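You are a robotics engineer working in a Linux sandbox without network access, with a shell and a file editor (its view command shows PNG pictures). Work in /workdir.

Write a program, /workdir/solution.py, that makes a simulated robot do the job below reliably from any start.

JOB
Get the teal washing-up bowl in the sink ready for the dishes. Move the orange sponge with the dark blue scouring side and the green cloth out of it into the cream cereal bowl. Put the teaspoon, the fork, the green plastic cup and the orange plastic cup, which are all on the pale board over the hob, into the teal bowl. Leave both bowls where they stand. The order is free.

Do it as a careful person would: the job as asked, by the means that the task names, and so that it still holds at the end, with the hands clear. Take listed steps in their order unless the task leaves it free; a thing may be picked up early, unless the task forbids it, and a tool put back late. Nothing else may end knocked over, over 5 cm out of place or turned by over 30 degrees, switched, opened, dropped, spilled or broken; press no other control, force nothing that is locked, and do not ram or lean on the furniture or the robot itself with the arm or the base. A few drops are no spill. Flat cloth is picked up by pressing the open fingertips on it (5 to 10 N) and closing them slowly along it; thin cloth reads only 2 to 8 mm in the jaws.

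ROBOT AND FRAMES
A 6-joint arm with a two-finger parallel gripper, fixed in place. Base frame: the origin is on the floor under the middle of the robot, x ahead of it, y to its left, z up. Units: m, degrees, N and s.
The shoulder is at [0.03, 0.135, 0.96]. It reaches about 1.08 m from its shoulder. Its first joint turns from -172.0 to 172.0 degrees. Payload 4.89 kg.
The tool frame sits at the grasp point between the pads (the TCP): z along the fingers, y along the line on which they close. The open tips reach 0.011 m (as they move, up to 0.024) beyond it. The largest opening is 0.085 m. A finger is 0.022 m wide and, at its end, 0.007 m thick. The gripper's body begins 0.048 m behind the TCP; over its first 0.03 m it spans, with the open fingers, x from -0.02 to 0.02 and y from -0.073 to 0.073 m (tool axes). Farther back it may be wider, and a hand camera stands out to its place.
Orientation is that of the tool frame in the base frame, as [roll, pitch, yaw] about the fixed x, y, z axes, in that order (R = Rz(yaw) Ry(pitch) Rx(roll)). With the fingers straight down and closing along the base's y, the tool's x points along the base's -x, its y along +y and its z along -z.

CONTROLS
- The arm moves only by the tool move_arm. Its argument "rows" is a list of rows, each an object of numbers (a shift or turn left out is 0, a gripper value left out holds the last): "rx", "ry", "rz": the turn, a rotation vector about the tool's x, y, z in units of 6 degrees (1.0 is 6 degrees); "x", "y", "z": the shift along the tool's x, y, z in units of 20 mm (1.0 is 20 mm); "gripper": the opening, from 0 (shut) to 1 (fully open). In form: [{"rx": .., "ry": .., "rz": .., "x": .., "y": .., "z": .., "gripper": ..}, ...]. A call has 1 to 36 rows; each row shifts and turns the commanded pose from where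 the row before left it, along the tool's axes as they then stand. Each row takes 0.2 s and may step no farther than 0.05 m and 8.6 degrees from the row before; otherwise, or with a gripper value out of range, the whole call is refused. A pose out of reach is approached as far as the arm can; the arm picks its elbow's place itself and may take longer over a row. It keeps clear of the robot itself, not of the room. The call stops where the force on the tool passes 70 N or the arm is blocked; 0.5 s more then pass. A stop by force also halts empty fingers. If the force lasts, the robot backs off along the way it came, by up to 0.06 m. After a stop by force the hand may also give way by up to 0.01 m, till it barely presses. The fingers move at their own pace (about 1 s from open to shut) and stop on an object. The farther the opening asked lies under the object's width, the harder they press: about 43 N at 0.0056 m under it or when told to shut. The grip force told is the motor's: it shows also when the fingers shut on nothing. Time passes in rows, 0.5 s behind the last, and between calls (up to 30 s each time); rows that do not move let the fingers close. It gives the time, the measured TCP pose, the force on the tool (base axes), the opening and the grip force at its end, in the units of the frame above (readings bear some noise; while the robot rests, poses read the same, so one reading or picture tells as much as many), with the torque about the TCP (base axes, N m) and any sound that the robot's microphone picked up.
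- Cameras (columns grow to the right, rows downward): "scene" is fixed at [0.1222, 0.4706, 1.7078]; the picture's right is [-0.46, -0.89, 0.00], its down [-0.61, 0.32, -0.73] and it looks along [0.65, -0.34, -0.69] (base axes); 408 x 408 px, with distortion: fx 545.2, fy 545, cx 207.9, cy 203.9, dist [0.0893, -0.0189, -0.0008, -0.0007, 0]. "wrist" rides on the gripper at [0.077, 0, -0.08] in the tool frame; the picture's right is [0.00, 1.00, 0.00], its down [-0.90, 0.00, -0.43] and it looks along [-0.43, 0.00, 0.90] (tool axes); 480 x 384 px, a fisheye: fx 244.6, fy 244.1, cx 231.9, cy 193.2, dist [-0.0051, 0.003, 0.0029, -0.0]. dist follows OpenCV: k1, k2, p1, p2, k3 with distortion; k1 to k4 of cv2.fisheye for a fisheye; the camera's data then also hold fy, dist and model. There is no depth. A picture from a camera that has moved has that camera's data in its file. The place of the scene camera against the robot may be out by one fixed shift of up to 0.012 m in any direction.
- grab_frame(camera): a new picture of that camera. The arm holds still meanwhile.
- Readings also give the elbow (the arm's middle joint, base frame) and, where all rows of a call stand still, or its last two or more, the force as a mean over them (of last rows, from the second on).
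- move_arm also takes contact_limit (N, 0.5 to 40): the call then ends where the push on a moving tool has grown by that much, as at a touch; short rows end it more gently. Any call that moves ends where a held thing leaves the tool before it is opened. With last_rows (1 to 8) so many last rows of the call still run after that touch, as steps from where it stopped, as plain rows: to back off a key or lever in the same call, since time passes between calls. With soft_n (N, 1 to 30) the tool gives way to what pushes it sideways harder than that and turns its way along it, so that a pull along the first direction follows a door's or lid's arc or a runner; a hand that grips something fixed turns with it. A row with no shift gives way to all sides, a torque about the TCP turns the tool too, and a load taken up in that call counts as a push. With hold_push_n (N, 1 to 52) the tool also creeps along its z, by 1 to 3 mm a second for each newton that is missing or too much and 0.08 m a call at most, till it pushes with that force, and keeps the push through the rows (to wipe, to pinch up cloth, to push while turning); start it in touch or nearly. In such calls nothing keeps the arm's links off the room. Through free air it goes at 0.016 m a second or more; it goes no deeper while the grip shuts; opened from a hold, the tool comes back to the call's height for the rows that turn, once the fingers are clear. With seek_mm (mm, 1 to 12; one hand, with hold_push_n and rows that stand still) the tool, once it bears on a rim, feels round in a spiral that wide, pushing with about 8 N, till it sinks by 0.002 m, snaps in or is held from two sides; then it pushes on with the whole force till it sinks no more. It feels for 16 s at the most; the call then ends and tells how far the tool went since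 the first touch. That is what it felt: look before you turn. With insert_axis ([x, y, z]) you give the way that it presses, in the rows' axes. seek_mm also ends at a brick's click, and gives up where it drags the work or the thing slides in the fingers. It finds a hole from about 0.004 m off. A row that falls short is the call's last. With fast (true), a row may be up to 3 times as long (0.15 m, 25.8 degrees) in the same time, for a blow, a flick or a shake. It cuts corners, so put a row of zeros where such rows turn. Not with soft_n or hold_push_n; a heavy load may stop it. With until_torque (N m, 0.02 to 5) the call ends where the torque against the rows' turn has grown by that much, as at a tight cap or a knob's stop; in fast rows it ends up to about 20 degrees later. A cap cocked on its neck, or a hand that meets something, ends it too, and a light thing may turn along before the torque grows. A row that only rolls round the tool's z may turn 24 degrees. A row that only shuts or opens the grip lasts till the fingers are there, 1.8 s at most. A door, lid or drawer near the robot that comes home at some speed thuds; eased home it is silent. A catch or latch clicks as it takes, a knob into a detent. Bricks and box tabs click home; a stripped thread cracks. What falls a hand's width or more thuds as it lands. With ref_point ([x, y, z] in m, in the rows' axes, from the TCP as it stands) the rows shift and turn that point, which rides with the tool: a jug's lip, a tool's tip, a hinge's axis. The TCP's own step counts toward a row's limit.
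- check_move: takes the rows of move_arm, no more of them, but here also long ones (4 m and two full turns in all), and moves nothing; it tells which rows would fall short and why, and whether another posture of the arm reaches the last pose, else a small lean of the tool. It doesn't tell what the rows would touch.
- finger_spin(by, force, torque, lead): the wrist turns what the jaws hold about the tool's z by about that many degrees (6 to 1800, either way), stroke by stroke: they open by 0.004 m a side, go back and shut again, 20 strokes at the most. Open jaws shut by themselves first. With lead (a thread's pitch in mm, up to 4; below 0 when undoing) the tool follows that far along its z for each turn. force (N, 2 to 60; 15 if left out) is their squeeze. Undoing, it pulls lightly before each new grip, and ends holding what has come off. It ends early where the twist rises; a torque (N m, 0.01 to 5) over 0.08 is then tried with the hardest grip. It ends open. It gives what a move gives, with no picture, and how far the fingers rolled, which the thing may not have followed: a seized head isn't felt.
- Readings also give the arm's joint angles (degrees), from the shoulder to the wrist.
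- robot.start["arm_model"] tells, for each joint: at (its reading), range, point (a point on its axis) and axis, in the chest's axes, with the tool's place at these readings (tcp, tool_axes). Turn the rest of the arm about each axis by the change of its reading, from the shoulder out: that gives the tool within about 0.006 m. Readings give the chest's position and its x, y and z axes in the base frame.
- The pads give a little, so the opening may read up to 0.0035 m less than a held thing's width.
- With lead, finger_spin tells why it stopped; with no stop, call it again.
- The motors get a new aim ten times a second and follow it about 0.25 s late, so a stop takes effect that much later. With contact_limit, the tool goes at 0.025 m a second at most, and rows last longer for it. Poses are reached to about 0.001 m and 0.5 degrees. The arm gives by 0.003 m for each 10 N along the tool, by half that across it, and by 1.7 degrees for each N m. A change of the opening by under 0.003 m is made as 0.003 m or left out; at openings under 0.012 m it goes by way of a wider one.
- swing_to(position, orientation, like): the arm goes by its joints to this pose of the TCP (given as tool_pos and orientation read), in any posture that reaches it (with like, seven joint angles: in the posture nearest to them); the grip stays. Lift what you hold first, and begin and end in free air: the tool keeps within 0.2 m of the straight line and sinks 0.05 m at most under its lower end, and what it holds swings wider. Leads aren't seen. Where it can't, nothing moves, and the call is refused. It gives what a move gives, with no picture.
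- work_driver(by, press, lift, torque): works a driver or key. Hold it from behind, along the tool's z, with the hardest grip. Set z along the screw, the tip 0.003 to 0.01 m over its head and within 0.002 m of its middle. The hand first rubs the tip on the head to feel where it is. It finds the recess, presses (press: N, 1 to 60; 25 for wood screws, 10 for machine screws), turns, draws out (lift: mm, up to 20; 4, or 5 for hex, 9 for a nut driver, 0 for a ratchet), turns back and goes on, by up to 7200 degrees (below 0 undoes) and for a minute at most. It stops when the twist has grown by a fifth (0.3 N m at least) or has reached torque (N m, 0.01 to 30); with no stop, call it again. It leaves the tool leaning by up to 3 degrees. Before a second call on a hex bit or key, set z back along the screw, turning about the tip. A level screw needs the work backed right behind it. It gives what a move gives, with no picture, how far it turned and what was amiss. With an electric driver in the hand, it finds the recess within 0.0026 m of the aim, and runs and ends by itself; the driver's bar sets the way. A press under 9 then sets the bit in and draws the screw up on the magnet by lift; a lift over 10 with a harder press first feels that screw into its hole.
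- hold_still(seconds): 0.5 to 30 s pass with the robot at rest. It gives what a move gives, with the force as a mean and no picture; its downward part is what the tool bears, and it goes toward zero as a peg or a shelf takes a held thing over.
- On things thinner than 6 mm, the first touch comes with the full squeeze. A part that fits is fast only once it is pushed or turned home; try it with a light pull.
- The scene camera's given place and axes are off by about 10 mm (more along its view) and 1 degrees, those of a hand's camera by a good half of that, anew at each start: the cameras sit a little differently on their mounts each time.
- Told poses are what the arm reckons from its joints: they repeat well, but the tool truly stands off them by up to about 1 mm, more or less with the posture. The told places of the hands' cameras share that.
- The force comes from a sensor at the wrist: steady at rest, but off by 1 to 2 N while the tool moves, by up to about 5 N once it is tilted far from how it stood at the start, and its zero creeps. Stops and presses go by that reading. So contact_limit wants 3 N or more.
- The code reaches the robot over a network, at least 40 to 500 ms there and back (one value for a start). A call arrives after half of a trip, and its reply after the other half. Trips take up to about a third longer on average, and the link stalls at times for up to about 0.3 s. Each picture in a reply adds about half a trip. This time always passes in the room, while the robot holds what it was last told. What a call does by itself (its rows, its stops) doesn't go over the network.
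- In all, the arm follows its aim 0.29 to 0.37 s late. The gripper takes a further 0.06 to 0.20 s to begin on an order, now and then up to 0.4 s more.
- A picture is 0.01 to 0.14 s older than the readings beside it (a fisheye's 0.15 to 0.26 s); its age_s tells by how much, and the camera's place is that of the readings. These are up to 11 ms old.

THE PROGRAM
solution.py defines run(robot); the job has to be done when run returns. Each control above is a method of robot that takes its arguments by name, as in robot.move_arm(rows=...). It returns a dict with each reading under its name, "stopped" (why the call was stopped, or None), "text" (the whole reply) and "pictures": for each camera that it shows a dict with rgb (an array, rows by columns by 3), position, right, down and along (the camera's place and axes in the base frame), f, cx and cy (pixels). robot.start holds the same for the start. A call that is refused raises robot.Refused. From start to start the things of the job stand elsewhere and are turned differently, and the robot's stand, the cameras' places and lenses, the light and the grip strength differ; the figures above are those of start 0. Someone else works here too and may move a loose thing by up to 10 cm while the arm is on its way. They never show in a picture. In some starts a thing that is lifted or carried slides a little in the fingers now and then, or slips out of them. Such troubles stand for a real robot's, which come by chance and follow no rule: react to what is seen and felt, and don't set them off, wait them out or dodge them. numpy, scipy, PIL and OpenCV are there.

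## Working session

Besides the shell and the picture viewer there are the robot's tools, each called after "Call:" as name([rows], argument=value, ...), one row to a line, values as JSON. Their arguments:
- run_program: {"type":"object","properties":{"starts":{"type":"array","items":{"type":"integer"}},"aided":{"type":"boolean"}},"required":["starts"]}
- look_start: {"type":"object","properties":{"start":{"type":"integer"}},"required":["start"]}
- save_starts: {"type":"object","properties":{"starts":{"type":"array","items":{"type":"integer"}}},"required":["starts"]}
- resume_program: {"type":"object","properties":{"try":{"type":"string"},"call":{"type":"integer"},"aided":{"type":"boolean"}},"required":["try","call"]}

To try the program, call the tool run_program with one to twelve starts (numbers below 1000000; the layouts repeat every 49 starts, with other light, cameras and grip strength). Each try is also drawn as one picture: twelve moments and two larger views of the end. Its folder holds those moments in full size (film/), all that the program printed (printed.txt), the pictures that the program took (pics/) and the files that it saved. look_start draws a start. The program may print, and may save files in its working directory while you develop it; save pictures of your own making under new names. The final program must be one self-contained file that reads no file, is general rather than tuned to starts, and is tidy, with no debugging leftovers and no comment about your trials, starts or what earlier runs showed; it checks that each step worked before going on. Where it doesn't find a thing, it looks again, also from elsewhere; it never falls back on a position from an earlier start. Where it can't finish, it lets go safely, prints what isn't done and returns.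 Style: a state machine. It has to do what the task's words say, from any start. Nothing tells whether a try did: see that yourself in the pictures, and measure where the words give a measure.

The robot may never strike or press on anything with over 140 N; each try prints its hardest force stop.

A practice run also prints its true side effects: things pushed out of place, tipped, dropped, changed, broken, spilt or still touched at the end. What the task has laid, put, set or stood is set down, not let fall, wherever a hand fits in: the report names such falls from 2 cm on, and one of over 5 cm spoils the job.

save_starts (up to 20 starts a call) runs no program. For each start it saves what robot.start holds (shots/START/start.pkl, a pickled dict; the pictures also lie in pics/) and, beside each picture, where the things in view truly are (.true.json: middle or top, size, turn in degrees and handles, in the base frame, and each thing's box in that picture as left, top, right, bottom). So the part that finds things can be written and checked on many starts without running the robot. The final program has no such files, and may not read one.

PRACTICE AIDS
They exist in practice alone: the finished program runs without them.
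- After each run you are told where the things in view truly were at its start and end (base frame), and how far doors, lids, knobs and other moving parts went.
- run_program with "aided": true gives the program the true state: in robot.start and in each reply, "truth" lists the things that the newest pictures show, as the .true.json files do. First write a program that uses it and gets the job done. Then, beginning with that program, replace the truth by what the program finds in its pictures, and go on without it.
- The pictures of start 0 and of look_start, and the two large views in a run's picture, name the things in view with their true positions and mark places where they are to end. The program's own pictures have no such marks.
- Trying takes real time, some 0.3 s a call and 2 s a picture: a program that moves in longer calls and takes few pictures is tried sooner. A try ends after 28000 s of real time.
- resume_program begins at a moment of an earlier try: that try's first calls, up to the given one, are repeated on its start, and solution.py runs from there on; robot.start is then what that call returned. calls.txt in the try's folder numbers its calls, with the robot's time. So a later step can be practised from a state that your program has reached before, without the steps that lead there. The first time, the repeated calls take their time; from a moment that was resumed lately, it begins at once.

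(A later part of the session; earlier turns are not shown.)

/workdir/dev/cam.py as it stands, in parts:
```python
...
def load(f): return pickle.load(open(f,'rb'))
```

```bash
cd /workdir; ls; ls dev runs viz; cat dev/base.py; cat dev/kin.py
```

```text
dev
pics
runs
shots
solution.py
start0
viz
dev:
base.py
cam.py
col.py
e1.py
e10.py
e2.py
e3.py
e4.py
e5.py
e6.py
e7.py
e8.py
e9.py
geo.py
geo2.py
kin.py
mk.sh
mont.py
off4.npy
show.py
stats.py
tri.py
zoom.py

runs:
002_start1
005_start4
006_start4
007_start4
008_start4
009_start4
010_start4
011_start4
012_start4
013_start4
014_start0
014_start11
014_start13
014_start14
014_start20
014_start22
014_start31
014_start40
014_start44
014_start48
014_start6
014_start9

viz:
list.txt
m0.png
m12.png
m24.png
m36.png
s.png
s1.png
z.png
import pickle, json
DOWN=np.diag([-1.,1,-1])
def rot(v): return Rotation.from_rotvec(v).as_matrix()
def orient(spin,lean=0.,toward=0.):
    """spin: yaw of hand (deg); lean deg toward azimuth"""
    a=math.radians(toward)
    return rot(np.array([math.sin(a),-math.cos(a),0])*math.radians(lean))@rot(UP*math.radians(spin))@DOWN
class H:
    def __init__(s,robot):
        s.r=robot; s.arm=Arm(robot.start); s.n=0; s.take(robot.start); s.g=1.0
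    def take(s,rep):
        s.rep=rep; s.p=np.array(rep['tool_pos']); s.R=Rotation.from_euler('xyz',rep['orientation'],degrees=True).as_matrix(); return rep
    def rows(s,p,R,step=.04,n=None):
        rv=Rotation.from_matrix(s.R.T@R).as_rotvec()
        n=n or max(1,math.ceil(np.linalg.norm(p-s.p)/step),math.ceil(np.degrees(np.linalg.norm(rv))/8))
        out=[];Rc=s.R
        for i in range(n):
            d=Rc.T@(p-s.p)/n/.02; r=np.degrees(rv)/n/6
            out.append(dict(x=d[0],y=d[1],z=d[2],rx=r[0],ry=r[1],rz=r[2],gripper=s.g)); Rc=Rc@rot(rv/n)
        return [{k:float(v) for k,v in r.items()} for r in out]
    def go(s,p,R=None,step=.04,g=None,**kw):
        if g is not None: s.g=g
        p=np.array(p,float); R=s.R if R is None else R
        rep=s.take(s.r.move_arm(rows=s.rows(p,R,step),**kw))
        (rep['stopped'] or np.linalg.norm(s.p-p)>.003) and print('go',p.round(3),'at',s.p,'F',rep['ft_force'],'w',rep['width'],str(rep['stopped'])[:70])
        return rep
    def grip(s,g,n=1,**kw):
        s.g=g
        rep=s.take(s.r.move_arm(rows=[dict(gripper=g)]*n,**kw)); print('grip',g,'t',rep['t'],s.p,'F',rep['ft_force'],'w',rep['width'],rep['grasp_force'],rep['stopped']); return rep
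    def pic(s,cam='wrist'):
        rep=s.r.grab_frame(camera=cam); s.n+=1
        d=dict(rep['pictures'][cam]); d.update(tp=s.p,tR=s.R,truth=rep.get('truth'),width=s.rep['width'])
        pickle.dump(d,open(f'f{s.n:02d}_{cam}.pkl','wb')); return rep
    def truth(s):
        t=s.r.start['truth']
        return t
    def T(s,name,rep=None,k=0):
        t=[x for x in (rep or s.r.start)['truth'] if x['name']==name]
        return sorted(t,key=lambda x:x['centre'][1])[k] if t else None
    def tell(s,name,k=0):
        r=s.pic()
        for x in r['truth']:
            if x['name']==name: print(s.n,name,{a:b for a,b in x.items() if a in('centre','yaw','tilt','top_z')})
import numpy as np, math
from scipy.spatial.transform import Rotation
UP=np.array([0,0,1.])
def unit(v):
    v=np.asarray(v,float); return v/np.linalg.norm(v)
class Arm:
    def __init__(s,start):
        m=start['arm_model']; P=np.array(m['point'])+np.array(start['chest position']); A=np.array(m['axis'])
        tcp=np.array(m['tcp'])+np.array(start['chest position'])
        s.range=np.array(m['range']); s.base=np.array([P[0][0],P[0][1],P[1][2]])
        t=unit(A[1]); flat=lambda v:v-t*(v@t)
        s.l1=np.linalg.norm(flat(P[3]-P[1])); s.l2=np.linalg.norm(flat(P[4]-P[3]))
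        s.side=(P[5]-s.base)@t; u=-unit(A[5]); z=unit(A[6])
        s.neck=(P[6]-P[4])@u; s.hand=(tcp-P[5])@z
    def ik(s,p,R):
        z=R[:,2]; w2=p-s.hand*z-s.base
        rho=math.hypot(w2[0],w2[1])
        q1=math.atan2(w2[1],w2[0])-math.asin(s.side/rho)
        er=np.array([math.cos(q1),math.sin(q1),0]); et=np.array([-er[1],er[0],0])
        u=unit(np.cross(z,et)); w1=w2-s.neck*u
        r,h=w1@er,w1[2]; d=math.hypot(r,h)
        c=(d*d-s.l1**2-s.l2**2)/(2*s.l1*s.l2)
        q4=math.acos(np.clip(c,-1,1)); q2=math.atan2(r,h)-math.atan2(s.l2*math.sin(q4),s.l1+s.l2*math.cos(q4))
        phi=math.atan2(-u[2],u@er); q5=q2+q4-phi
        q6=math.acos(z@et)
        x0=-u; y0=np.cross(z,x0); q7=math.atan2(R[:,0]@y0,R[:,0]@x0)
        return np.degrees([q1,q2,0,q4,q5,q6,q7]),d
if __name__=='__main__':
    import pickle,json
    for s in range(49):
        d=pickle.load(open(f'shots/{s}/start.pkl','rb')); a=Arm(d)
        R=Rotation.from_euler('xyz',d['orientation'],degrees=True).as_matrix()
        q,_=a.ik(np.array(d['tool_pos']),R)
        if s<4: print(a.__dict__ if s==0 else '',q.round(1),d['joint angles'])
        out=[]
        for x in sorted(json.load(open(f'shots/{s}/pics/000_scene.true.json'))['things'],key=lambda x:x['name']):
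            if x['name'] in('hob cover board','washing-up bowl'):continue
            p=np.array(x['centre'])+[0,0,{'plastic cup':.03,'scouring sponge':.03,'cereal bowl':.15}.get(x['name'],.015)]
            az=math.atan2(p[1],p[0]-.06)-0.15
            for t in range(0,70,2):
                R=Rotation.from_euler('xyz',[180,0,180],degrees=True).as_matrix()
                R=Rotation.from_euler('yz',[-t,math.degrees(az)],degrees=True).as_matrix()@R
                if a.ik(p,R)[1]<0.808:break
            out.append(f"{x['name'][-6:]}:{t}")
        print(s,*out)
```

```bash
cd /workdir; cat dev/cam.py dev/geo.py dev/geo2.py dev/show.py dev/mk.sh dev/e10.py
```

```text
import numpy as np, cv2, pickle
from scipy.spatial.transform import Rotation
from scipy.optimize import least_squares
def proj(p,P,off=np.zeros(6)):
    A=np.array([p['right'],p['down'],p['along']],float); u,_,vt=np.linalg.svd(A); A=u@vt
    c=(np.asarray(P,float)-p['position'])@A.T
    c=(c-off[:3])@Rotation.from_rotvec(off[3:]).as_matrix()
    k=p['dist']
    if p['model']=='fisheye':
        r=np.hypot(c[...,0],c[...,1])+1e-12; t=np.arctan2(r,c[...,2]); s=t*(1+k[0]*t**2+k[1]*t**4+k[2]*t**6+k[3]*t**8)/r
        x,y=c[...,0]*s,c[...,1]*s
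    else:
        a,b=c[...,0]/c[...,2],c[...,1]/c[...,2]; r2=a*a+b*b; g=1+k[0]*r2+k[1]*r2**2+k[4]*r2**3
        x=a*g+2*k[2]*a*b+k[3]*(r2+2*a*a); y=b*g+k[2]*(r2+2*b*b)+2*k[3]*a*b
    return np.stack([p['cx']+p['f']*x,p['cy']+p['fy']*y],-1)
def ring(c,r,z,n=48):
    a=np.arange(n)*2*np.pi/n; return np.column_stack([c[0]+r*np.cos(a),c[1]+r*np.sin(a),np.full(n,z)])
def load(f): return pickle.load(open(f,'rb'))
import sys; sys.path.insert(0,'dev')
from cam import *
import glob
fs=sorted(glob.glob('runs/005_start4/f*wrist.pkl')); ps=[load(f) for f in fs]
D=np.array([[np.cos(a),np.sin(a)] for a in np.arange(32)*np.pi/16])
obj={'g':((.87,.305),.912,1.012,(45,75),90),'o':((.874,.111),.912,1.012,(5,16),140),'c':((.682,.187),.912,.98,(17,30),45),'t':((.816,-.1605),.77,.876,(84,102),150)}
use={'g':[1],'o':[0,1,2],'c':[0,2],'t':[0,2,3,5,6]}
obs=[]
for k,(c,z0,z1,hr,sm) in obj.items():
    for i in use[k]:
        p=ps[i]; hsv=cv2.cvtColor(cv2.resize(p['rgb'],None,fx=3,fy=3,interpolation=cv2.INTER_LINEAR),cv2.COLOR_RGB2HSV)
        m=((hsv[...,0]>=hr[0])&(hsv[...,0]<=hr[1])&(hsv[...,1]>sm)&(hsv[...,2]>(90 if k=='c' else 45 if k=='t' else 25))).astype(np.uint8)
        m=cv2.morphologyEx(m,cv2.MORPH_OPEN,np.ones((7,7)))
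        n,l,st,ce=cv2.connectedComponentsWithStats(m); u=proj(p,np.array([*c,z1]))*3
        j=min([j for j in range(1,n) if st[j,4]>3000],key=lambda j:np.linalg.norm(ce[j]-u))
        pts=(np.argwhere(l==j)[:,::-1]+.5)/3-.5
        obs.append((k,i,(pts@D.T).max(0)))
def model(k,x):
    c,z0,z1=obj[k][:3]
    if k in'go': return np.vstack([ring(c,x[6],z0),ring(c,x[7],z1)])
    if k=='c': return np.vstack([ring(c,x[8],z1)])
    return ring(c,x[9],x[10])
def res(x): return np.concatenate([h-(proj(ps[i],model(k,x),x[:6])@D.T).max(0) for k,i,h in obs])
r=least_squares(res,[0]*6+[.027,.036,.074,.128,.874],loss='cauchy',f_scale=.7); x=r.x
print((x[:3]*1e3).round(1),np.degrees(x[3:6]).round(2),x[6:].round(4))
for (k,i,h),e in zip(obs,r.fun.reshape(-1,32)): print(k,i,np.median(abs(e)).round(2),e.min().round(1),e.max().round(1))
np.save('dev/off4.npy',x[:6])
# rectified views for measuring
def rect(p,x0,x1,y0,y1,z,s,off):
    X,Y=np.meshgrid(np.arange(x1,x0,-s),np.arange(y1,y0,-s),indexing='ij'); uv=proj(p,np.stack([X,Y,X*0+z],-1),off).astype(np.float32)
    return cv2.remap(p['rgb'][:,:,::-1],uv[...,0],uv[...,1],cv2.INTER_CUBIC)
a=rect(ps[1],.56,.84,.27,.47,.917,.0004,x[:6])
for g in range(0,700,25): cv2.line(a,(0,g),(6 if g%125 else 16,g),(0,255,255))
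p=load('runs/006_start4/f15_wrist.pkl'); b=cv2.resize(p['rgb'][:,:,::-1],None,fx=3,fy=3,interpolation=cv2.INTER_CUBIC)
for rr,z in((.065,.775),(.075,.775),(x[9],x[10])):
    for q in proj(p,ring((.816,-.1605),rr,z),x[:6]): cv2.circle(b,tuple(((q+.5)*3).astype(int)),1,(0,255,255),-1)
cv2.imwrite('viz/s.png',np.hstack([a[:700],b[0:700,330:1100]]))
import sys; sys.path.insert(0,'dev')
from cam import *
off=np.load('dev/off4.npy')
ps=[load(f) for f in ['runs/005_start4/f06_wrist.pkl','runs/005_start4/f08_wrist.pkl','runs/005_start4/f10_wrist.pkl','runs/005_start4/f12_wrist.pkl','runs/006_start4/f15_wrist.pkl','runs/007_start4/f01_wrist.pkl']]
D=np.array([[np.cos(a),np.sin(a)] for a in np.arange(32)*np.pi/16])
obs=[];obo=[]
for p in ps:
    hsv=cv2.cvtColor(cv2.resize(p['rgb'],None,fx=3,fy=3,interpolation=cv2.INTER_LINEAR),cv2.COLOR_RGB2HSV)
    o=(hsv[...,0]<18)&(hsv[...,0]>3)&(hsv[...,1]>130); bl=(hsv[...,0]>102)&(hsv[...,0]<122)&(hsv[...,1]>70)
    m=cv2.morphologyEx(cv2.morphologyEx((o|bl).astype(np.uint8),cv2.MORPH_OPEN,np.ones((5,5))),cv2.MORPH_CLOSE,np.ones((13,13)))
    n,l,st,ce=cv2.connectedComponentsWithStats(m); u=(proj(p,np.array([.845,-.229,.83]),off)*3).astype(int); j=l[u[1],u[0]]
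    pts=(np.argwhere(l==j)[:,::-1]+.5)/3-.5; obs.append((pts@D.T).max(0))
C=np.array([[i,j,k] for i in(-.5,.5) for j in(-.5,.5) for k in(-.5,.5)])
u=np.array([.072,.031,.002]);u/=np.linalg.norm(u);v=np.array([.0185,-.0425,.071]);v-=u*(u@v);v/=np.linalg.norm(v);R0=np.column_stack([u,v,np.cross(u,v)])
def box(x): return x[:3]+((C*x[6:9])@(Rotation.from_rotvec(x[3:6]).as_matrix()@R0).T)
def res(x): return np.concatenate([(h-(proj(p,box(x),off)@D.T).max(0))*(1 if i>3 else .5) for i,(p,h) in enumerate(zip(ps,obs))])
r=least_squares(res,[.845,-.229,.819,0,0,0,.078,.085,.025],loss='cauchy',f_scale=1,x_scale=[.01]*3+[.1]*3+[.01]*3); print(r.x.round(4),np.median(abs(r.fun)))
B=box(r.x); print(B.round(3), np.hypot(B[:,0]-.816,B[:,1]+.161).round(3))
ims=[]
for p in ps:
    b=cv2.resize(p['rgb'][:,:,::-1],None,fx=3,fy=3,interpolation=cv2.INTER_CUBIC); b=(255*(b/255)**.7).astype(np.uint8)
    U=((proj(p,B,off)+.5)*3).astype(int)
    for q in U: cv2.circle(b,tuple(q),2,(0,255,255),-1)
    c=U.mean(0).astype(int); b=cv2.copyMakeBorder(b,300,300,300,300,0); ims.append(cv2.resize(b[c[1]+70:c[1]+530,c[0]+70:c[0]+530],(330,330)))
cv2.imwrite('viz/s.png',np.vstack([np.hstack(ims[:3]),np.hstack(ims[3:])]))
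# spout tip
pts=[(ps[0],(306,61)),(ps[2],(377,254)),(ps[4],((1128-500+330)/3,232/3))]
print('tip',least_squares(lambda X:np.concatenate([proj(p,X,off)-q for p,q in pts]),[.95,-.21,.98]).x)
import pickle,cv2,numpy as np,sys,glob
# show.py run pattern cols scale
fs=sorted(glob.glob(sys.argv[1])); cols=int(sys.argv[2]); sc=float(sys.argv[3])
if len(sys.argv)>4: fs=[fs[int(i)] for i in sys.argv[4].split(',')]
ims=[]
for f in fs:
    im=pickle.load(open(f,'rb'))['rgb'][:,:,::-1] if f.endswith('pkl') else cv2.imread(f)
    im=cv2.resize(np.ascontiguousarray(im),None,fx=sc,fy=sc,interpolation=cv2.INTER_CUBIC if sc>1 else cv2.INTER_AREA)
    cv2.putText(im,f.split('/')[-1][:-4],(3,14),0,0.5,(0,255,255),1); ims.append(im)
H=max(i.shape[0] for i in ims);W=max(i.shape[1] for i in ims)
ims=[cv2.copyMakeBorder(i,0,H-i.shape[0],0,W-i.shape[1],0) for i in ims]
while len(ims)%cols: ims.append(ims[0]*0)
cv2.imwrite('viz/s.png',np.vstack([np.hstack(ims[i:i+cols]) for i in range(0,len(ims),cols)]))
#!/bin/bash
# build an experiment into solution.py
cd /workdir; (sed '/^if __name__/,$d' dev/kin.py; cat dev/base.py; cat $1) > solution.py
def run(robot):
    h=H(robot); h.g=1
    pickle.dump(robot.start,open('start.pkl','wb'))
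    W=np.array(h.T('washing-up bowl')['centre'])*[1,1,0]
    def look(p,spin,lean):
        p=W+p; az=math.degrees(math.atan2(p[1],p[0]-.06))
        R=orient(az+spin,lean,az+spin+180 if abs(spin)>120 else az)
        h.go(p,R); h.pic()
    h.go([.5,max(h.p[1],-.1),1.2],orient(0))
    look([-.15,.22,1.15],-8,0)
    look([-.15,.22,1.15],-90,0)
    look([-.14,.46,1.11],-172,25)
    look([-.14,.27,1.11],-172,25)
    look([-.07,.02,1.07],-172,25)
```

```bash
cd /workdir; python3 dev/show.py 'runs/014_start0/f*.pkl' 3 1.0; python3 - <<'E'
import pickle,json
d=pickle.load(open('runs/014_start0/start.pkl','rb'))
print(d.keys())
for t in d['truth']: print(t)
print(d['text'])
E
```

```text
dict_keys(['stopped', 'text', 't', 'tool_pos', 'orientation', 'ft_force', 'torque', 'width', 'grasp_force', 'joint angles', 'elbow', 'chest position', 'chest axes', 'truth', 'pictures', 'arm_model'])
{'name': 'scouring sponge', 'centre': [0.845, -0.229, 0.819], 'corners': [[0.891, -0.234, 0.855], [0.872, -0.194, 0.783], [0.8, -0.223, 0.781], [0.818, -0.266, 0.854]], 'top_z': 0.863}
{'name': 'cereal bowl', 'centre': [0.736, 0.152, 0.946], 'size': [0.15, 0.148, 0.068], 'yaw': 0.0, 'tilt': 0, 'foot_top_z': [0.912, 0.98]}
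{'name': 'microfibre cloth', 'centre': [0.824, -0.138, 0.792], 'corners': [[0.904, -0.193, 0.812], [0.874, -0.09, 0.802], [0.74, -0.108, 0.805], [0.747, -0.216, 0.793]], 'top_z': 0.842, 'own_corners': [[0.768, -0.074, 0.842], [0.739, -0.21, 0.805], [0.875, -0.146, 0.812], [0.897, -0.11, 0.824]], 'lies_open': 0.41}
{'name': 'teaspoon', 'centre': [0.682, 0.306, 0.919], 'size': [0.14, 0.029, 0.014], 'yaw': -158.0, 'tilt': 0, 'foot_top_z': [0.912, 0.926], 'handles': [[0.7, 0.313, 0.919]]}
{'name': 'washing-up bowl', 'centre': [0.816, -0.161, 0.824], 'size': [0.262, 0.274, 0.108], 'yaw': -87.0, 'tilt': 0, 'foot_top_z': [0.77, 0.878]}
{'name': 'fork', 'centre': [0.762, 0.408, 0.923], 'size': [0.195, 0.025, 0.022], 'yaw': -175.0, 'tilt': 0, 'foot_top_z': [0.912, 0.934], 'handles': [[0.789, 0.41, 0.919]]}
{'name': 'plastic cup', 'centre': [0.869, 0.163, 0.962], 'size': [0.074, 0.072, 0.1], 'yaw': 78.0, 'tilt': 0, 'foot_top_z': [0.912, 1.012]}
{'name': 'plastic cup', 'centre': [0.837, 0.315, 0.962], 'size': [0.074, 0.072, 0.1], 'yaw': 96.0, 'tilt': 0, 'foot_top_z': [0.912, 1.012]}
t: 0.0
tool_pos: [0.3341, 0.1977, 1.237]
orientation: [179.9, 0.0, -179.9]
ft_force: [0.0, 0.0, 0.0]
torque: [0.0, 0.0, 0.0]
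width: 0.0851
grasp_force: 0.2
joint angles: [12.4, -22.3, 0.0, 93.6, 71.3, 89.9, 12.3]
elbow: [-0.0991, -0.0282, 1.3529]
chest position: [0.0001, 0.0001, 0.96]
chest axes: [[1.0, -0.0002, 0.0], [0.0002, 1.0, 0.0], [0.0, 0.0, 1.0]]
```

View /workdir/viz/s.png

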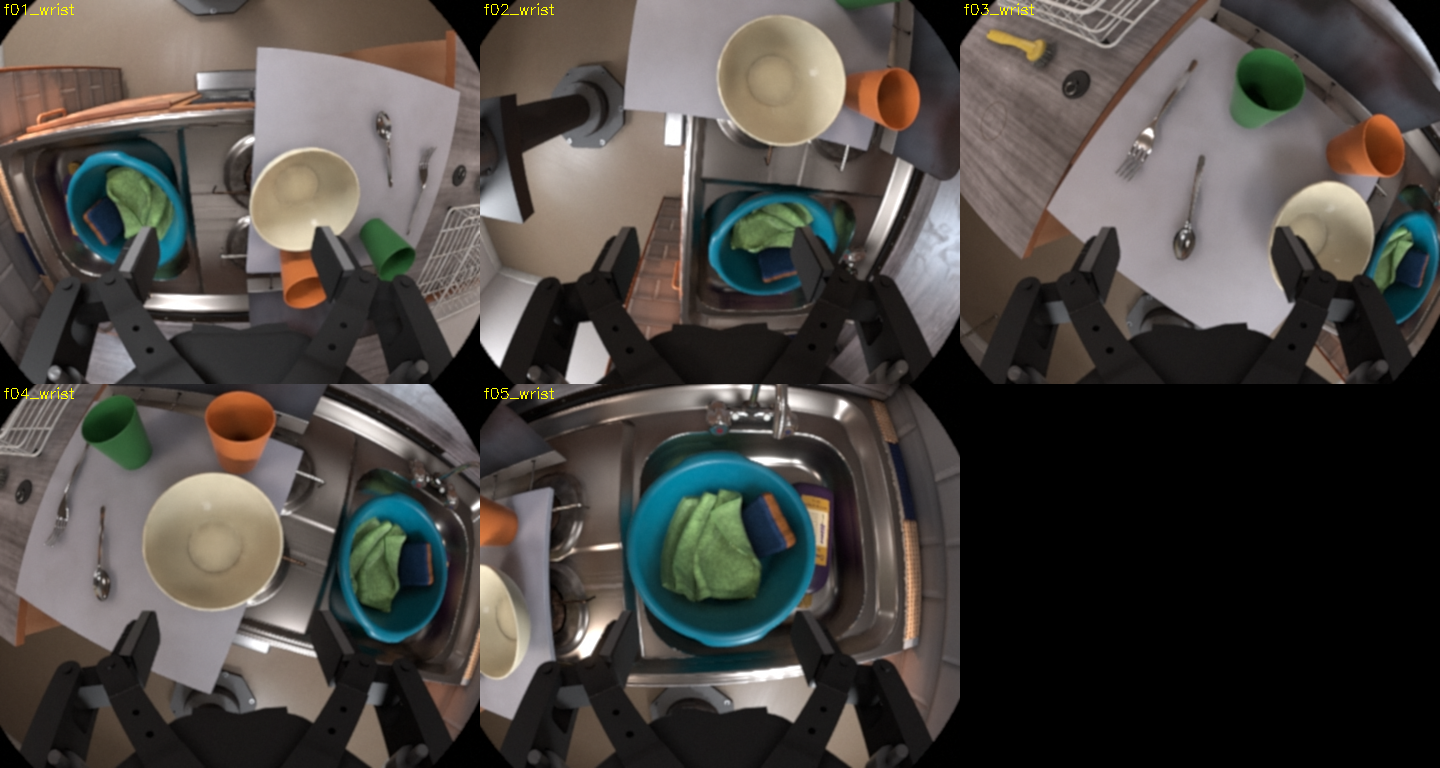

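```bash
cd /workdir; python3 dev/show.py 'runs/014_start*/f03*.pkl' 4 0.85; cp viz/s.png viz/s1.png;  python3 dev/show.py 'runs/014_start*/f04*.pkl' 4 0.85; ls -d runs/014*
```

```text
runs/014_start0
runs/014_start11
runs/014_start13
runs/014_start14
runs/014_start20
runs/014_start22
runs/014_start31
runs/014_start40
runs/014_start44
runs/014_start48
runs/014_start6
runs/014_start9
```

View /workdir/viz/s1.png

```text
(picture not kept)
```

View /workdir/viz/s.png

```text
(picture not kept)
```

```bash
cd /workdir; for f in e5 e8 e9; do echo "#### $f"; cat dev/$f.py; done; python3 - <<'E'
import json,numpy as np,collections
S=collections.defaultdict(list)
for s in range(49):
    T={}
    for c in('scene','wrist'):
        for x in json.load(open(f'shots/{s}/pics/000_{c}.true.json'))['things']: T[x['name']]=x
    if 'washing-up bowl' not in T: print(s,'no teal',list(T)); continue
    W=np.array(T['washing-up bowl']['centre'])
    for n in T:
        if n in('hob cover board','scouring sponge','microfibre cloth'): S[n].append(np.array(T[n]['centre'])-W*[1,1,0])
    S['W'].append(W)
for n,v in S.items(): print(n,len(v),np.min(v,0).round(3),np.max(v,0).round(3))
E
```

```text
#### e5
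def run(robot):
    h=H(robot); h.g=0
    W=np.array([.816,-.161,0]); b=np.array([.682,.187,0])
    R=orient(-150,0,0)
    h.go(b+UP*1.04,R,step=.01)
    h.go(b+UP*.98,orient(-90),step=.01)
    h.go(b+UP*.94,contact_limit=6); h.tell('microfibre cloth')
    h.grip(.3,2); h.go(b+UP*1.07,step=.02); h.tell('microfibre cloth'); h.pic('scene')
    top=np.array([.8495,-.2395,.8625]); out=unit([.39,-.92,0])
    h.go([.72,-.16,1.05],orient(-20,10,0))
    R=orient(23,8,23)
    p=top-out*.002
    h.go(p+[-.03,0,.1],R,g=.04/.085)
    h.go(p+UP*.03,R)
    h.go(p+UP*.012,R,contact_limit=4)
    p=p-out*.008-UP*.006
    h.go(p,R,contact_limit=5); h.pic()
    for w in (.02,.008): h.grip(w/.085,1)
    h.tell('scouring sponge')
    h.go(p+[-.03,.02,.09],R,step=.02)
    h.go([p[0]-.1,p[1]+.06,1.1],orient(0),step=.02); h.tell('scouring sponge')
    R2=orient(0,42,90)
    h.go(b+[0,-.028,1.1],R2,step=.02); h.tell('scouring sponge');h.pic('scene')
    c=np.array(h.T('scouring sponge',robot.grab_frame(camera='wrist'))['centre']); d=c-h.p; print('offset',d)
    q=b-d*[1,1,0]
    h.go(q+UP*1.05)
    h.go(q+UP*.97,R2,contact_limit=4); h.tell('scouring sponge');h.pic('scene')
    y=R2[:,1]*np.sign(R2[2,1])
    h.go(h.p+y*.012,g=.034/.085,step=.003); h.tell('scouring sponge')
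    h.go(h.p-R2[:,2]*.05,step=.01);h.go(h.p+UP*.06); h.tell('scouring sponge');h.pic('scene')
    for f in (4,8,12):
        h.go(b+[0,0,1.06],orient(0),g=0.3)
        h.go(b+[0,0,.95],contact_limit=f);h.tell('scouring sponge'); h.go(b+[0,0,1.08]);h.tell('scouring sponge');h.tell('microfibre cloth');h.pic('scene')
#### e8
def run(robot):
    h=H(robot); h.g=0
    W=np.array([.816,-.161,0])
    def pose():
        t=h.T('scouring sponge',robot.grab_frame(camera='wrist')); k=np.array(t['corners']); e=k[1]-k[0]+k[2]-k[3]; a=math.degrees(math.atan2(e[1],e[0]))
        return k.mean(0),a
    for d,w1 in ((.024,.02),(.018,.03),(.03,.008),(.018,.01)):
        c,a=pose(); a+=45
        cands=[a+90*k for k in range(-4,4) if -150<a+90*k<150]
        a=min(cands,key=lambda a:np.linalg.norm((c-orient(a)[:,0]*(d-.01)-W)[:2])); R=orient(a)
        c=c-R[:,0]*d; c[2]=.774
        w0=.085
        h.go([h.p[0],h.p[1],.92]);h.go(c+UP*.12,R,g=w0/.085); h.go(c+UP*.07);h.go(c+UP*.026,contact_limit=4); h.pic()
        for w in np.linspace(w0,w1,4)[1:]: h.grip(w/.085,1)
        z=h.p.copy()
        h.go(h.p+UP*.06,step=.015); h.tell('scouring sponge'); print(d,h.rep['width'],h.rep['grasp_force'])
        h.go(h.p+[.02,0,0]);h.go(h.p-[.02,0,0]);h.go(h.p+[0,.02,0]);h.go(h.p-[0,.02,0]); h.tell('scouring sponge')
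        q=W-R[:,0]*d; q[2]=z[2]+.005
        h.go(q,step=.015); h.grip(w0/.085,1); h.go(h.p+UP*.08,step=.01); h.tell('scouring sponge')
#### e9
def run(robot):
    h=H(robot); h.g=0
    W=np.array([.816,-.161,0]); b=np.array([.682,.187,0]); out=unit([.39,-.92,0])
    R=orient(23,8,23)
    top=np.array([.8405,-.218,.862])
    h.go(top+UP*.05,R,g=.05/.085)
    h.go(top-UP*.003,contact_limit=4); h.pic()
    for w in (.025,.01): h.grip(w/.085,1)
    p=h.p.copy()
    h.go(p+[-.03,.02,.1],R,step=.02)
    h.go([p[0]-.1,p[1]+.06,1.1],orient(0),step=.02); h.tell('scouring sponge')
    R2=orient(0,48,90)
    h.go(b+[0,-.035,1.1],R2,step=.02); h.tell('scouring sponge');h.pic('scene')
    c=np.array(h.T('scouring sponge',robot.grab_frame(camera='wrist'))['centre']); d=c-h.p; print('offset',d)
    q=b+[0,-.036,0]
    h.go(q+UP*1.05)
    h.go(q+UP*.985,R2,contact_limit=4); h.tell('scouring sponge');h.pic('scene')
    y=R2[:,1]*np.sign(R2[2,1])
    h.go(h.p+y*.012,g=.036/.085,step=.003); h.tell('scouring sponge')
    h.go(h.p-R2[:,2]*.05,step=.01);h.go(h.p+UP*.05); h.tell('scouring sponge');h.pic('scene')
    for f in (6,12):
        h.go(b+[0,0,1.06],orient(90),g=0.4)
        h.go(b+[0,0,.95],contact_limit=f);h.tell('scouring sponge'); h.go(b+[0,0,1.08]);h.tell('scouring sponge');h.tell('microfibre cloth');h.pic('scene')
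scouring sponge 49 [ 0.029 -0.069  0.819] [ 0.029 -0.068  0.819]
microfibre cloth 49 [0.008 0.022 0.792] [0.008 0.023 0.792]
W 49 [ 0.816 -0.211  0.824] [ 0.916 -0.11   0.824]
hob cover board 4 [-0.079  0.439  0.906] [-0.079  0.44   0.906]
```

```bash
cd /workdir; for f in e3 e4 e6 e7; do echo "#### $f"; cat dev/$f.py; done | cut -c1-220; cat runs/014_start0/calls.txt | head -5; ls runs/014_start0 runs/014_start0/pics; cat runs/014_start0/pics/001*.json | head -c 900
```

```text
#### e3
def run(robot):
    print(list(robot.start.keys()))
    if 'arm_model' not in robot.start:
        robot.start['arm_model']=pickle.load(open('/workdir/shots/4/start.pkl','rb'))['arm_model']
    h=H(robot)
    W=np.array([.816,-.161,0]); b=np.array([.682,.187,0])
    u=unit([.072,.031,.002]); v=unit([.0185,-.0425,.071]); n=np.cross(u,v); n*=np.sign(n[2]); c=np.array([.845,-.23,.819])
    z=-unit([0,0,1]); y=u*np.array([1,1,0]); y=unit(y); x=np.cross(y,z)
    print(x)
    if x[1]<0: x=-x;y=-y
    R=np.column_stack([x,y,z])
    p=c+v*.018
    h.go([p[0]-.04,p[1]+.02,1.0],R,g=1)
    h.go(p+[0,0,.06],R); h.pic()
    h.go(p,R,contact_limit=5); h.pic()
    for w in (.07,.06,.05): h.grip(w/.085,2)
    print(h.T('scouring sponge',h.pic()))
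    h.go(p+[-.01,.025,.06],R,step=.02)
    h.go([p[0]-.06,p[1]+.06,1.08],R,step=.02); print(h.T('scouring sponge',h.pic()));h.pic('scene')
    R2=rot(y*math.radians(30)*np.sign(np.cross(n,UP)@y))@R
    h.go(b+[0,0,1.08],R2,step=.02); print(h.T('scouring sponge',h.pic()));h.pic('scene')
    h.go(b+[0,0,.95],R2,contact_limit=5); print(h.T('scouring sponge',h.pic()));h.pic('scene')
    h.grip(1,2)
    h.go(h.p+[0,0,.1]); r=h.pic(); print(h.T('scouring sponge',r),h.T('microfibre cloth',r));h.pic('scene')
    R=orient(-100)
    h.go(W+[-.03,0,1.08],R,g=0)
    h.go(W+[0,0,.9],R);h.pic()
    for r in (0,.04,.055,.065,.075,.085,.095,.105):
        h.go(W+[0,-r,.82 if r<.07 else .9],R)
        h.go(W+[0,-r,.77],R,contact_limit=3)
        print('PROBE',r,h.p[2]-.024)
        h.go(h.p+[0,.003,.03],R)
    h.go(W+[-.03,0,1.0],R);h.pic()
#### e4
def run(robot):
    h=H(robot)
    W=np.array([.816,-.161,0]); b=np.array([.682,.187,0])
    top=np.array([.8495,-.2395,.8625]); out=unit([.39,-.92,0])
    h.go([.72,-.16,1.05],orient(-80,10,0))
    R=orient(23,8,23)
    p=top-out*.005
    h.go(p+[-.03,0,.1],R,g=.04/.085)
    h.go(p+UP*.03,R); h.pic()
    p=p-out*.006-UP*.008
    h.go(p,R,contact_limit=3); h.pic()
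    for w in (.02,.01): h.grip(w/.085,1)
    h.tell('scouring sponge')
    h.go(p+[-.03,.02,.09],R,step=.02)
    h.go([p[0]-.1,p[1]+.06,1.1],orient(0),step=.02); h.tell('scouring sponge');h.pic('scene')
    R2=orient(0,40,90)
    h.go(b+[0,-.022,1.1],R2,step=.02); h.tell('scouring sponge');h.pic('scene')
    h.go(b+[0,-.022,.98],R2,contact_limit=3); h.tell('scouring sponge');h.pic('scene')
    h.grip(.04/.085,1); h.tell('scouring sponge')
    h.go(h.p-R2[:,2]*.05,step=.01);h.go(h.p+UP*.06); h.tell('scouring sponge');h.pic('scene')
    h.go(b+[0,0,1.06],orient(0),g=0)
    h.go(b+[0,0,.97],contact_limit=3); h.go(b+[0,0,1.08]);h.tell('scouring sponge');h.pic('scene')
    # cutlery
    for name,c,yaw,dy in (('teaspoon',(.711,.346),158-180,0),('fork',(.69,.42),0,0)):
        R=orient(yaw); c=np.array([*c,0])
        h.go(c+UP*1.06,R,g=.03/.085); h.go(c+UP*.96);h.pic()
        h.go(c+UP*.92,contact_limit=3); h.go(h.p+UP*.003,step=.003)
        h.grip(0,1); h.go(c+UP*1.08,step=.02); h.tell(name)
        h.go(W+[-.03,.03,1.06],orient(-80),step=.03); h.go(W+UP*.9,orient(-90),step=.02);h.tell(name)
        h.go(W+UP*.79,contact_limit=3); h.tell(name)
        h.grip(.03/.085,1); h.go(W+UP*.9);h.go(W+[-.03,0,1.0],orient(-120,15,0)); h.tell(name); h.go(W+[-.06,.03,1.08],orient(-60))
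    for c,dx in (((.874,.111),.048),((.87,.305),-.048)):
        c=np.array([*c,0]); R=orient(-160,25,20)
        h.go(c+[-.08,0,1.1],orient(-110,15,10),g=1);h.go(c+[-.03,-.01,1.05],R);h.pic()
        h.go(c+UP*.99,contact_limit=4);h.pic()
        for w in (.07,.066): h.grip(w/.085,1)
        h.go(c+[-.02,0,1.03],step=.02); h.tell('plastic cup')
        R=orient(-175,25,5)
        h.go(c+[-.03,0,1.11],step=.02);h.go(W+[dx-.02,.03,1.11],R,step=.03); h.go(W+[dx,0,.89],step=.02);h.pic()
        h.go(W+[dx,0,.84],contact_limit=3); h.grip(1,1); h.go(h.p+[-.02,0,.06]); h.go(W+[-.05,.02,1.05]);h.tell('plastic cup');h.pic('scene')
    h.go([.55,0,1.2],orient(-170,30,0),g=0)
    h.go([.55,0,1.3],orient(-170,95,0));h.pic()
    h.go([.55,.25,1.3],orient(-165,95,15));h.pic()
    h.go([.55,.25,1.1],orient(-165,95,15));h.pic()
#### e6
def run(robot):
    h=H(robot); h.g=0
    W=np.array([.816,-.161,0]); b=np.array([.682,.187,0])
    top=np.array([.8495,-.2395,.8625]); out=unit([.39,-.92,0])
    h.go([.72,-.16,1.05],orient(-20,10,0))
    R=orient(23,8,23)
    p=top+out*.002
    h.go(p+[-.03,0,.1],R,g=0)
    h.go(p+UP*.035,R)
    h.go(p+UP*.021,R,contact_limit=3); h.tell('scouring sponge')
    h.go(h.p-out*.02+UP*.001,step=.005); h.tell('scouring sponge')
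    h.go(h.p-out*.025-UP*.002,step=.005); h.tell('scouring sponge')
    h.go(h.p-out*.02-UP*.012,step=.005); h.tell('scouring sponge')
    h.go(W+UP*.92,orient(23)); h.tell('scouring sponge')
    for w0,f,w1 in ((.05,7,.012),(.06,5,.025),(.035,8,.0)):
        c=np.array(h.T('scouring sponge',robot.grab_frame(camera='wrist'))['centre'])
        h.go(c+UP*.05,g=w0/.085); h.go(c+UP*.01,contact_limit=f); h.pic()
        for w in np.linspace(w0,w1,4)[1:]: h.grip(w/.085,1)
        h.pic(); z=h.p.copy()
        h.go(h.p+UP*.06,step=.015); h.tell('scouring sponge'); print(h.rep['width'],h.rep['grasp_force'])
        h.go(h.p+[.02,0,0]);h.go(h.p-[.02,0,0]); h.tell('scouring sponge')
        h.go(z+UP*.005,step=.015); h.grip(w0/.085,1); h.go(W+UP*.9); h.tell('scouring sponge')
#### e7
def run(robot):
    h=H(robot); h.g=0
    W=np.array([.816,-.161,0]); b=np.array([.682,.187,0])
    top=np.array([.8495,-.2395,.8625]); out=unit([.39,-.92,0])
    h.go([.72,-.16,1.05],orient(-20,10,0))
    R=orient(23,8,23)
    p=top+out*.002
    h.go(p+[-.03,0,.1],R,g=0)
    for d in (.026,):
        h.go(p+UP*.035,R)
        h.go(p+UP*.021,R,contact_limit=3)
        h.go(h.p-out*d,step=.005); h.tell('scouring sponge')
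        h.go(h.p+UP*.02,step=.004); h.tell('scouring sponge')
    t=h.T('scouring sponge',robot.grab_frame(camera='wrist')); c=np.array(t['corners']); print(c)
    c=c[np.argsort(c[:,2])[2:]].mean(0)-out*.01
    h.go(c+UP*.023,step=.004);h.go(h.p-out*.06-UP*.015,step=.005);h.go(W+UP*.92,orient(23)); h.tell('scouring sponge')
    def pose():
        t=h.T('scouring sponge',robot.grab_frame(camera='wrist')); k=np.array(t['corners']); e=k[1]-k[0]+k[2]-k[3]; a=math.degrees(math.atan2(e[1],e[0]))
        return k.mean(0),a
    for kind,w1 in (('width',.06),('corner',.025),('corner',.012),('width',.05)):
        c,a=pose()
        if kind=='corner': a+=45
        a=(a+45)%90-45; R=orient(a)
        if kind=='corner': c=c-R[:,0]*.022
        w0=.085
        h.go(c+UP*.05,R,g=w0/.085); h.go(c+UP*(.006 if kind=='width' else .012),contact_limit=5); h.pic()
        for w in np.linspace(w0,w1,3)[1:]: h.grip(w/.085,1)
        z=h.p.copy()
        h.go(h.p+UP*.06,step=.015); h.tell('scouring sponge'); print(kind,h.rep['width'],h.rep['grasp_force'])
        h.go(h.p+[.02,0,0]);h.go(h.p-[.02,0,0])
        h.go(z+UP*.005,step=.015); h.grip(w0/.085,1); h.go(h.p+UP*.08,step=.01); h.tell('scouring sponge')
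1 1.8 s move_arm
2 3.8 s move_arm
3 3.9 s grab_frame
4 7.0 s move_arm
5 7.2 s grab_frame
runs/014_start0:
calls.txt
f01_wrist.pkl
f02_wrist.pkl
f03_wrist.pkl
f04_wrist.pkl
f05_wrist.pkl
film
film.png
pics
printed.txt
solution.py
start.pkl

runs/014_start0/pics:
000_scene.json
000_scene.png
000_wrist.json
000_wrist.png
003_wrist.json
003_wrist.png
006_wrist.json
006_wrist.png
008_wrist.json
008_wrist.png
010_wrist.json
010_wrist.png
013_wrist.json
013_wrist.pngcat: 'runs/014_start0/pics/001*.json': No such file or directory
```

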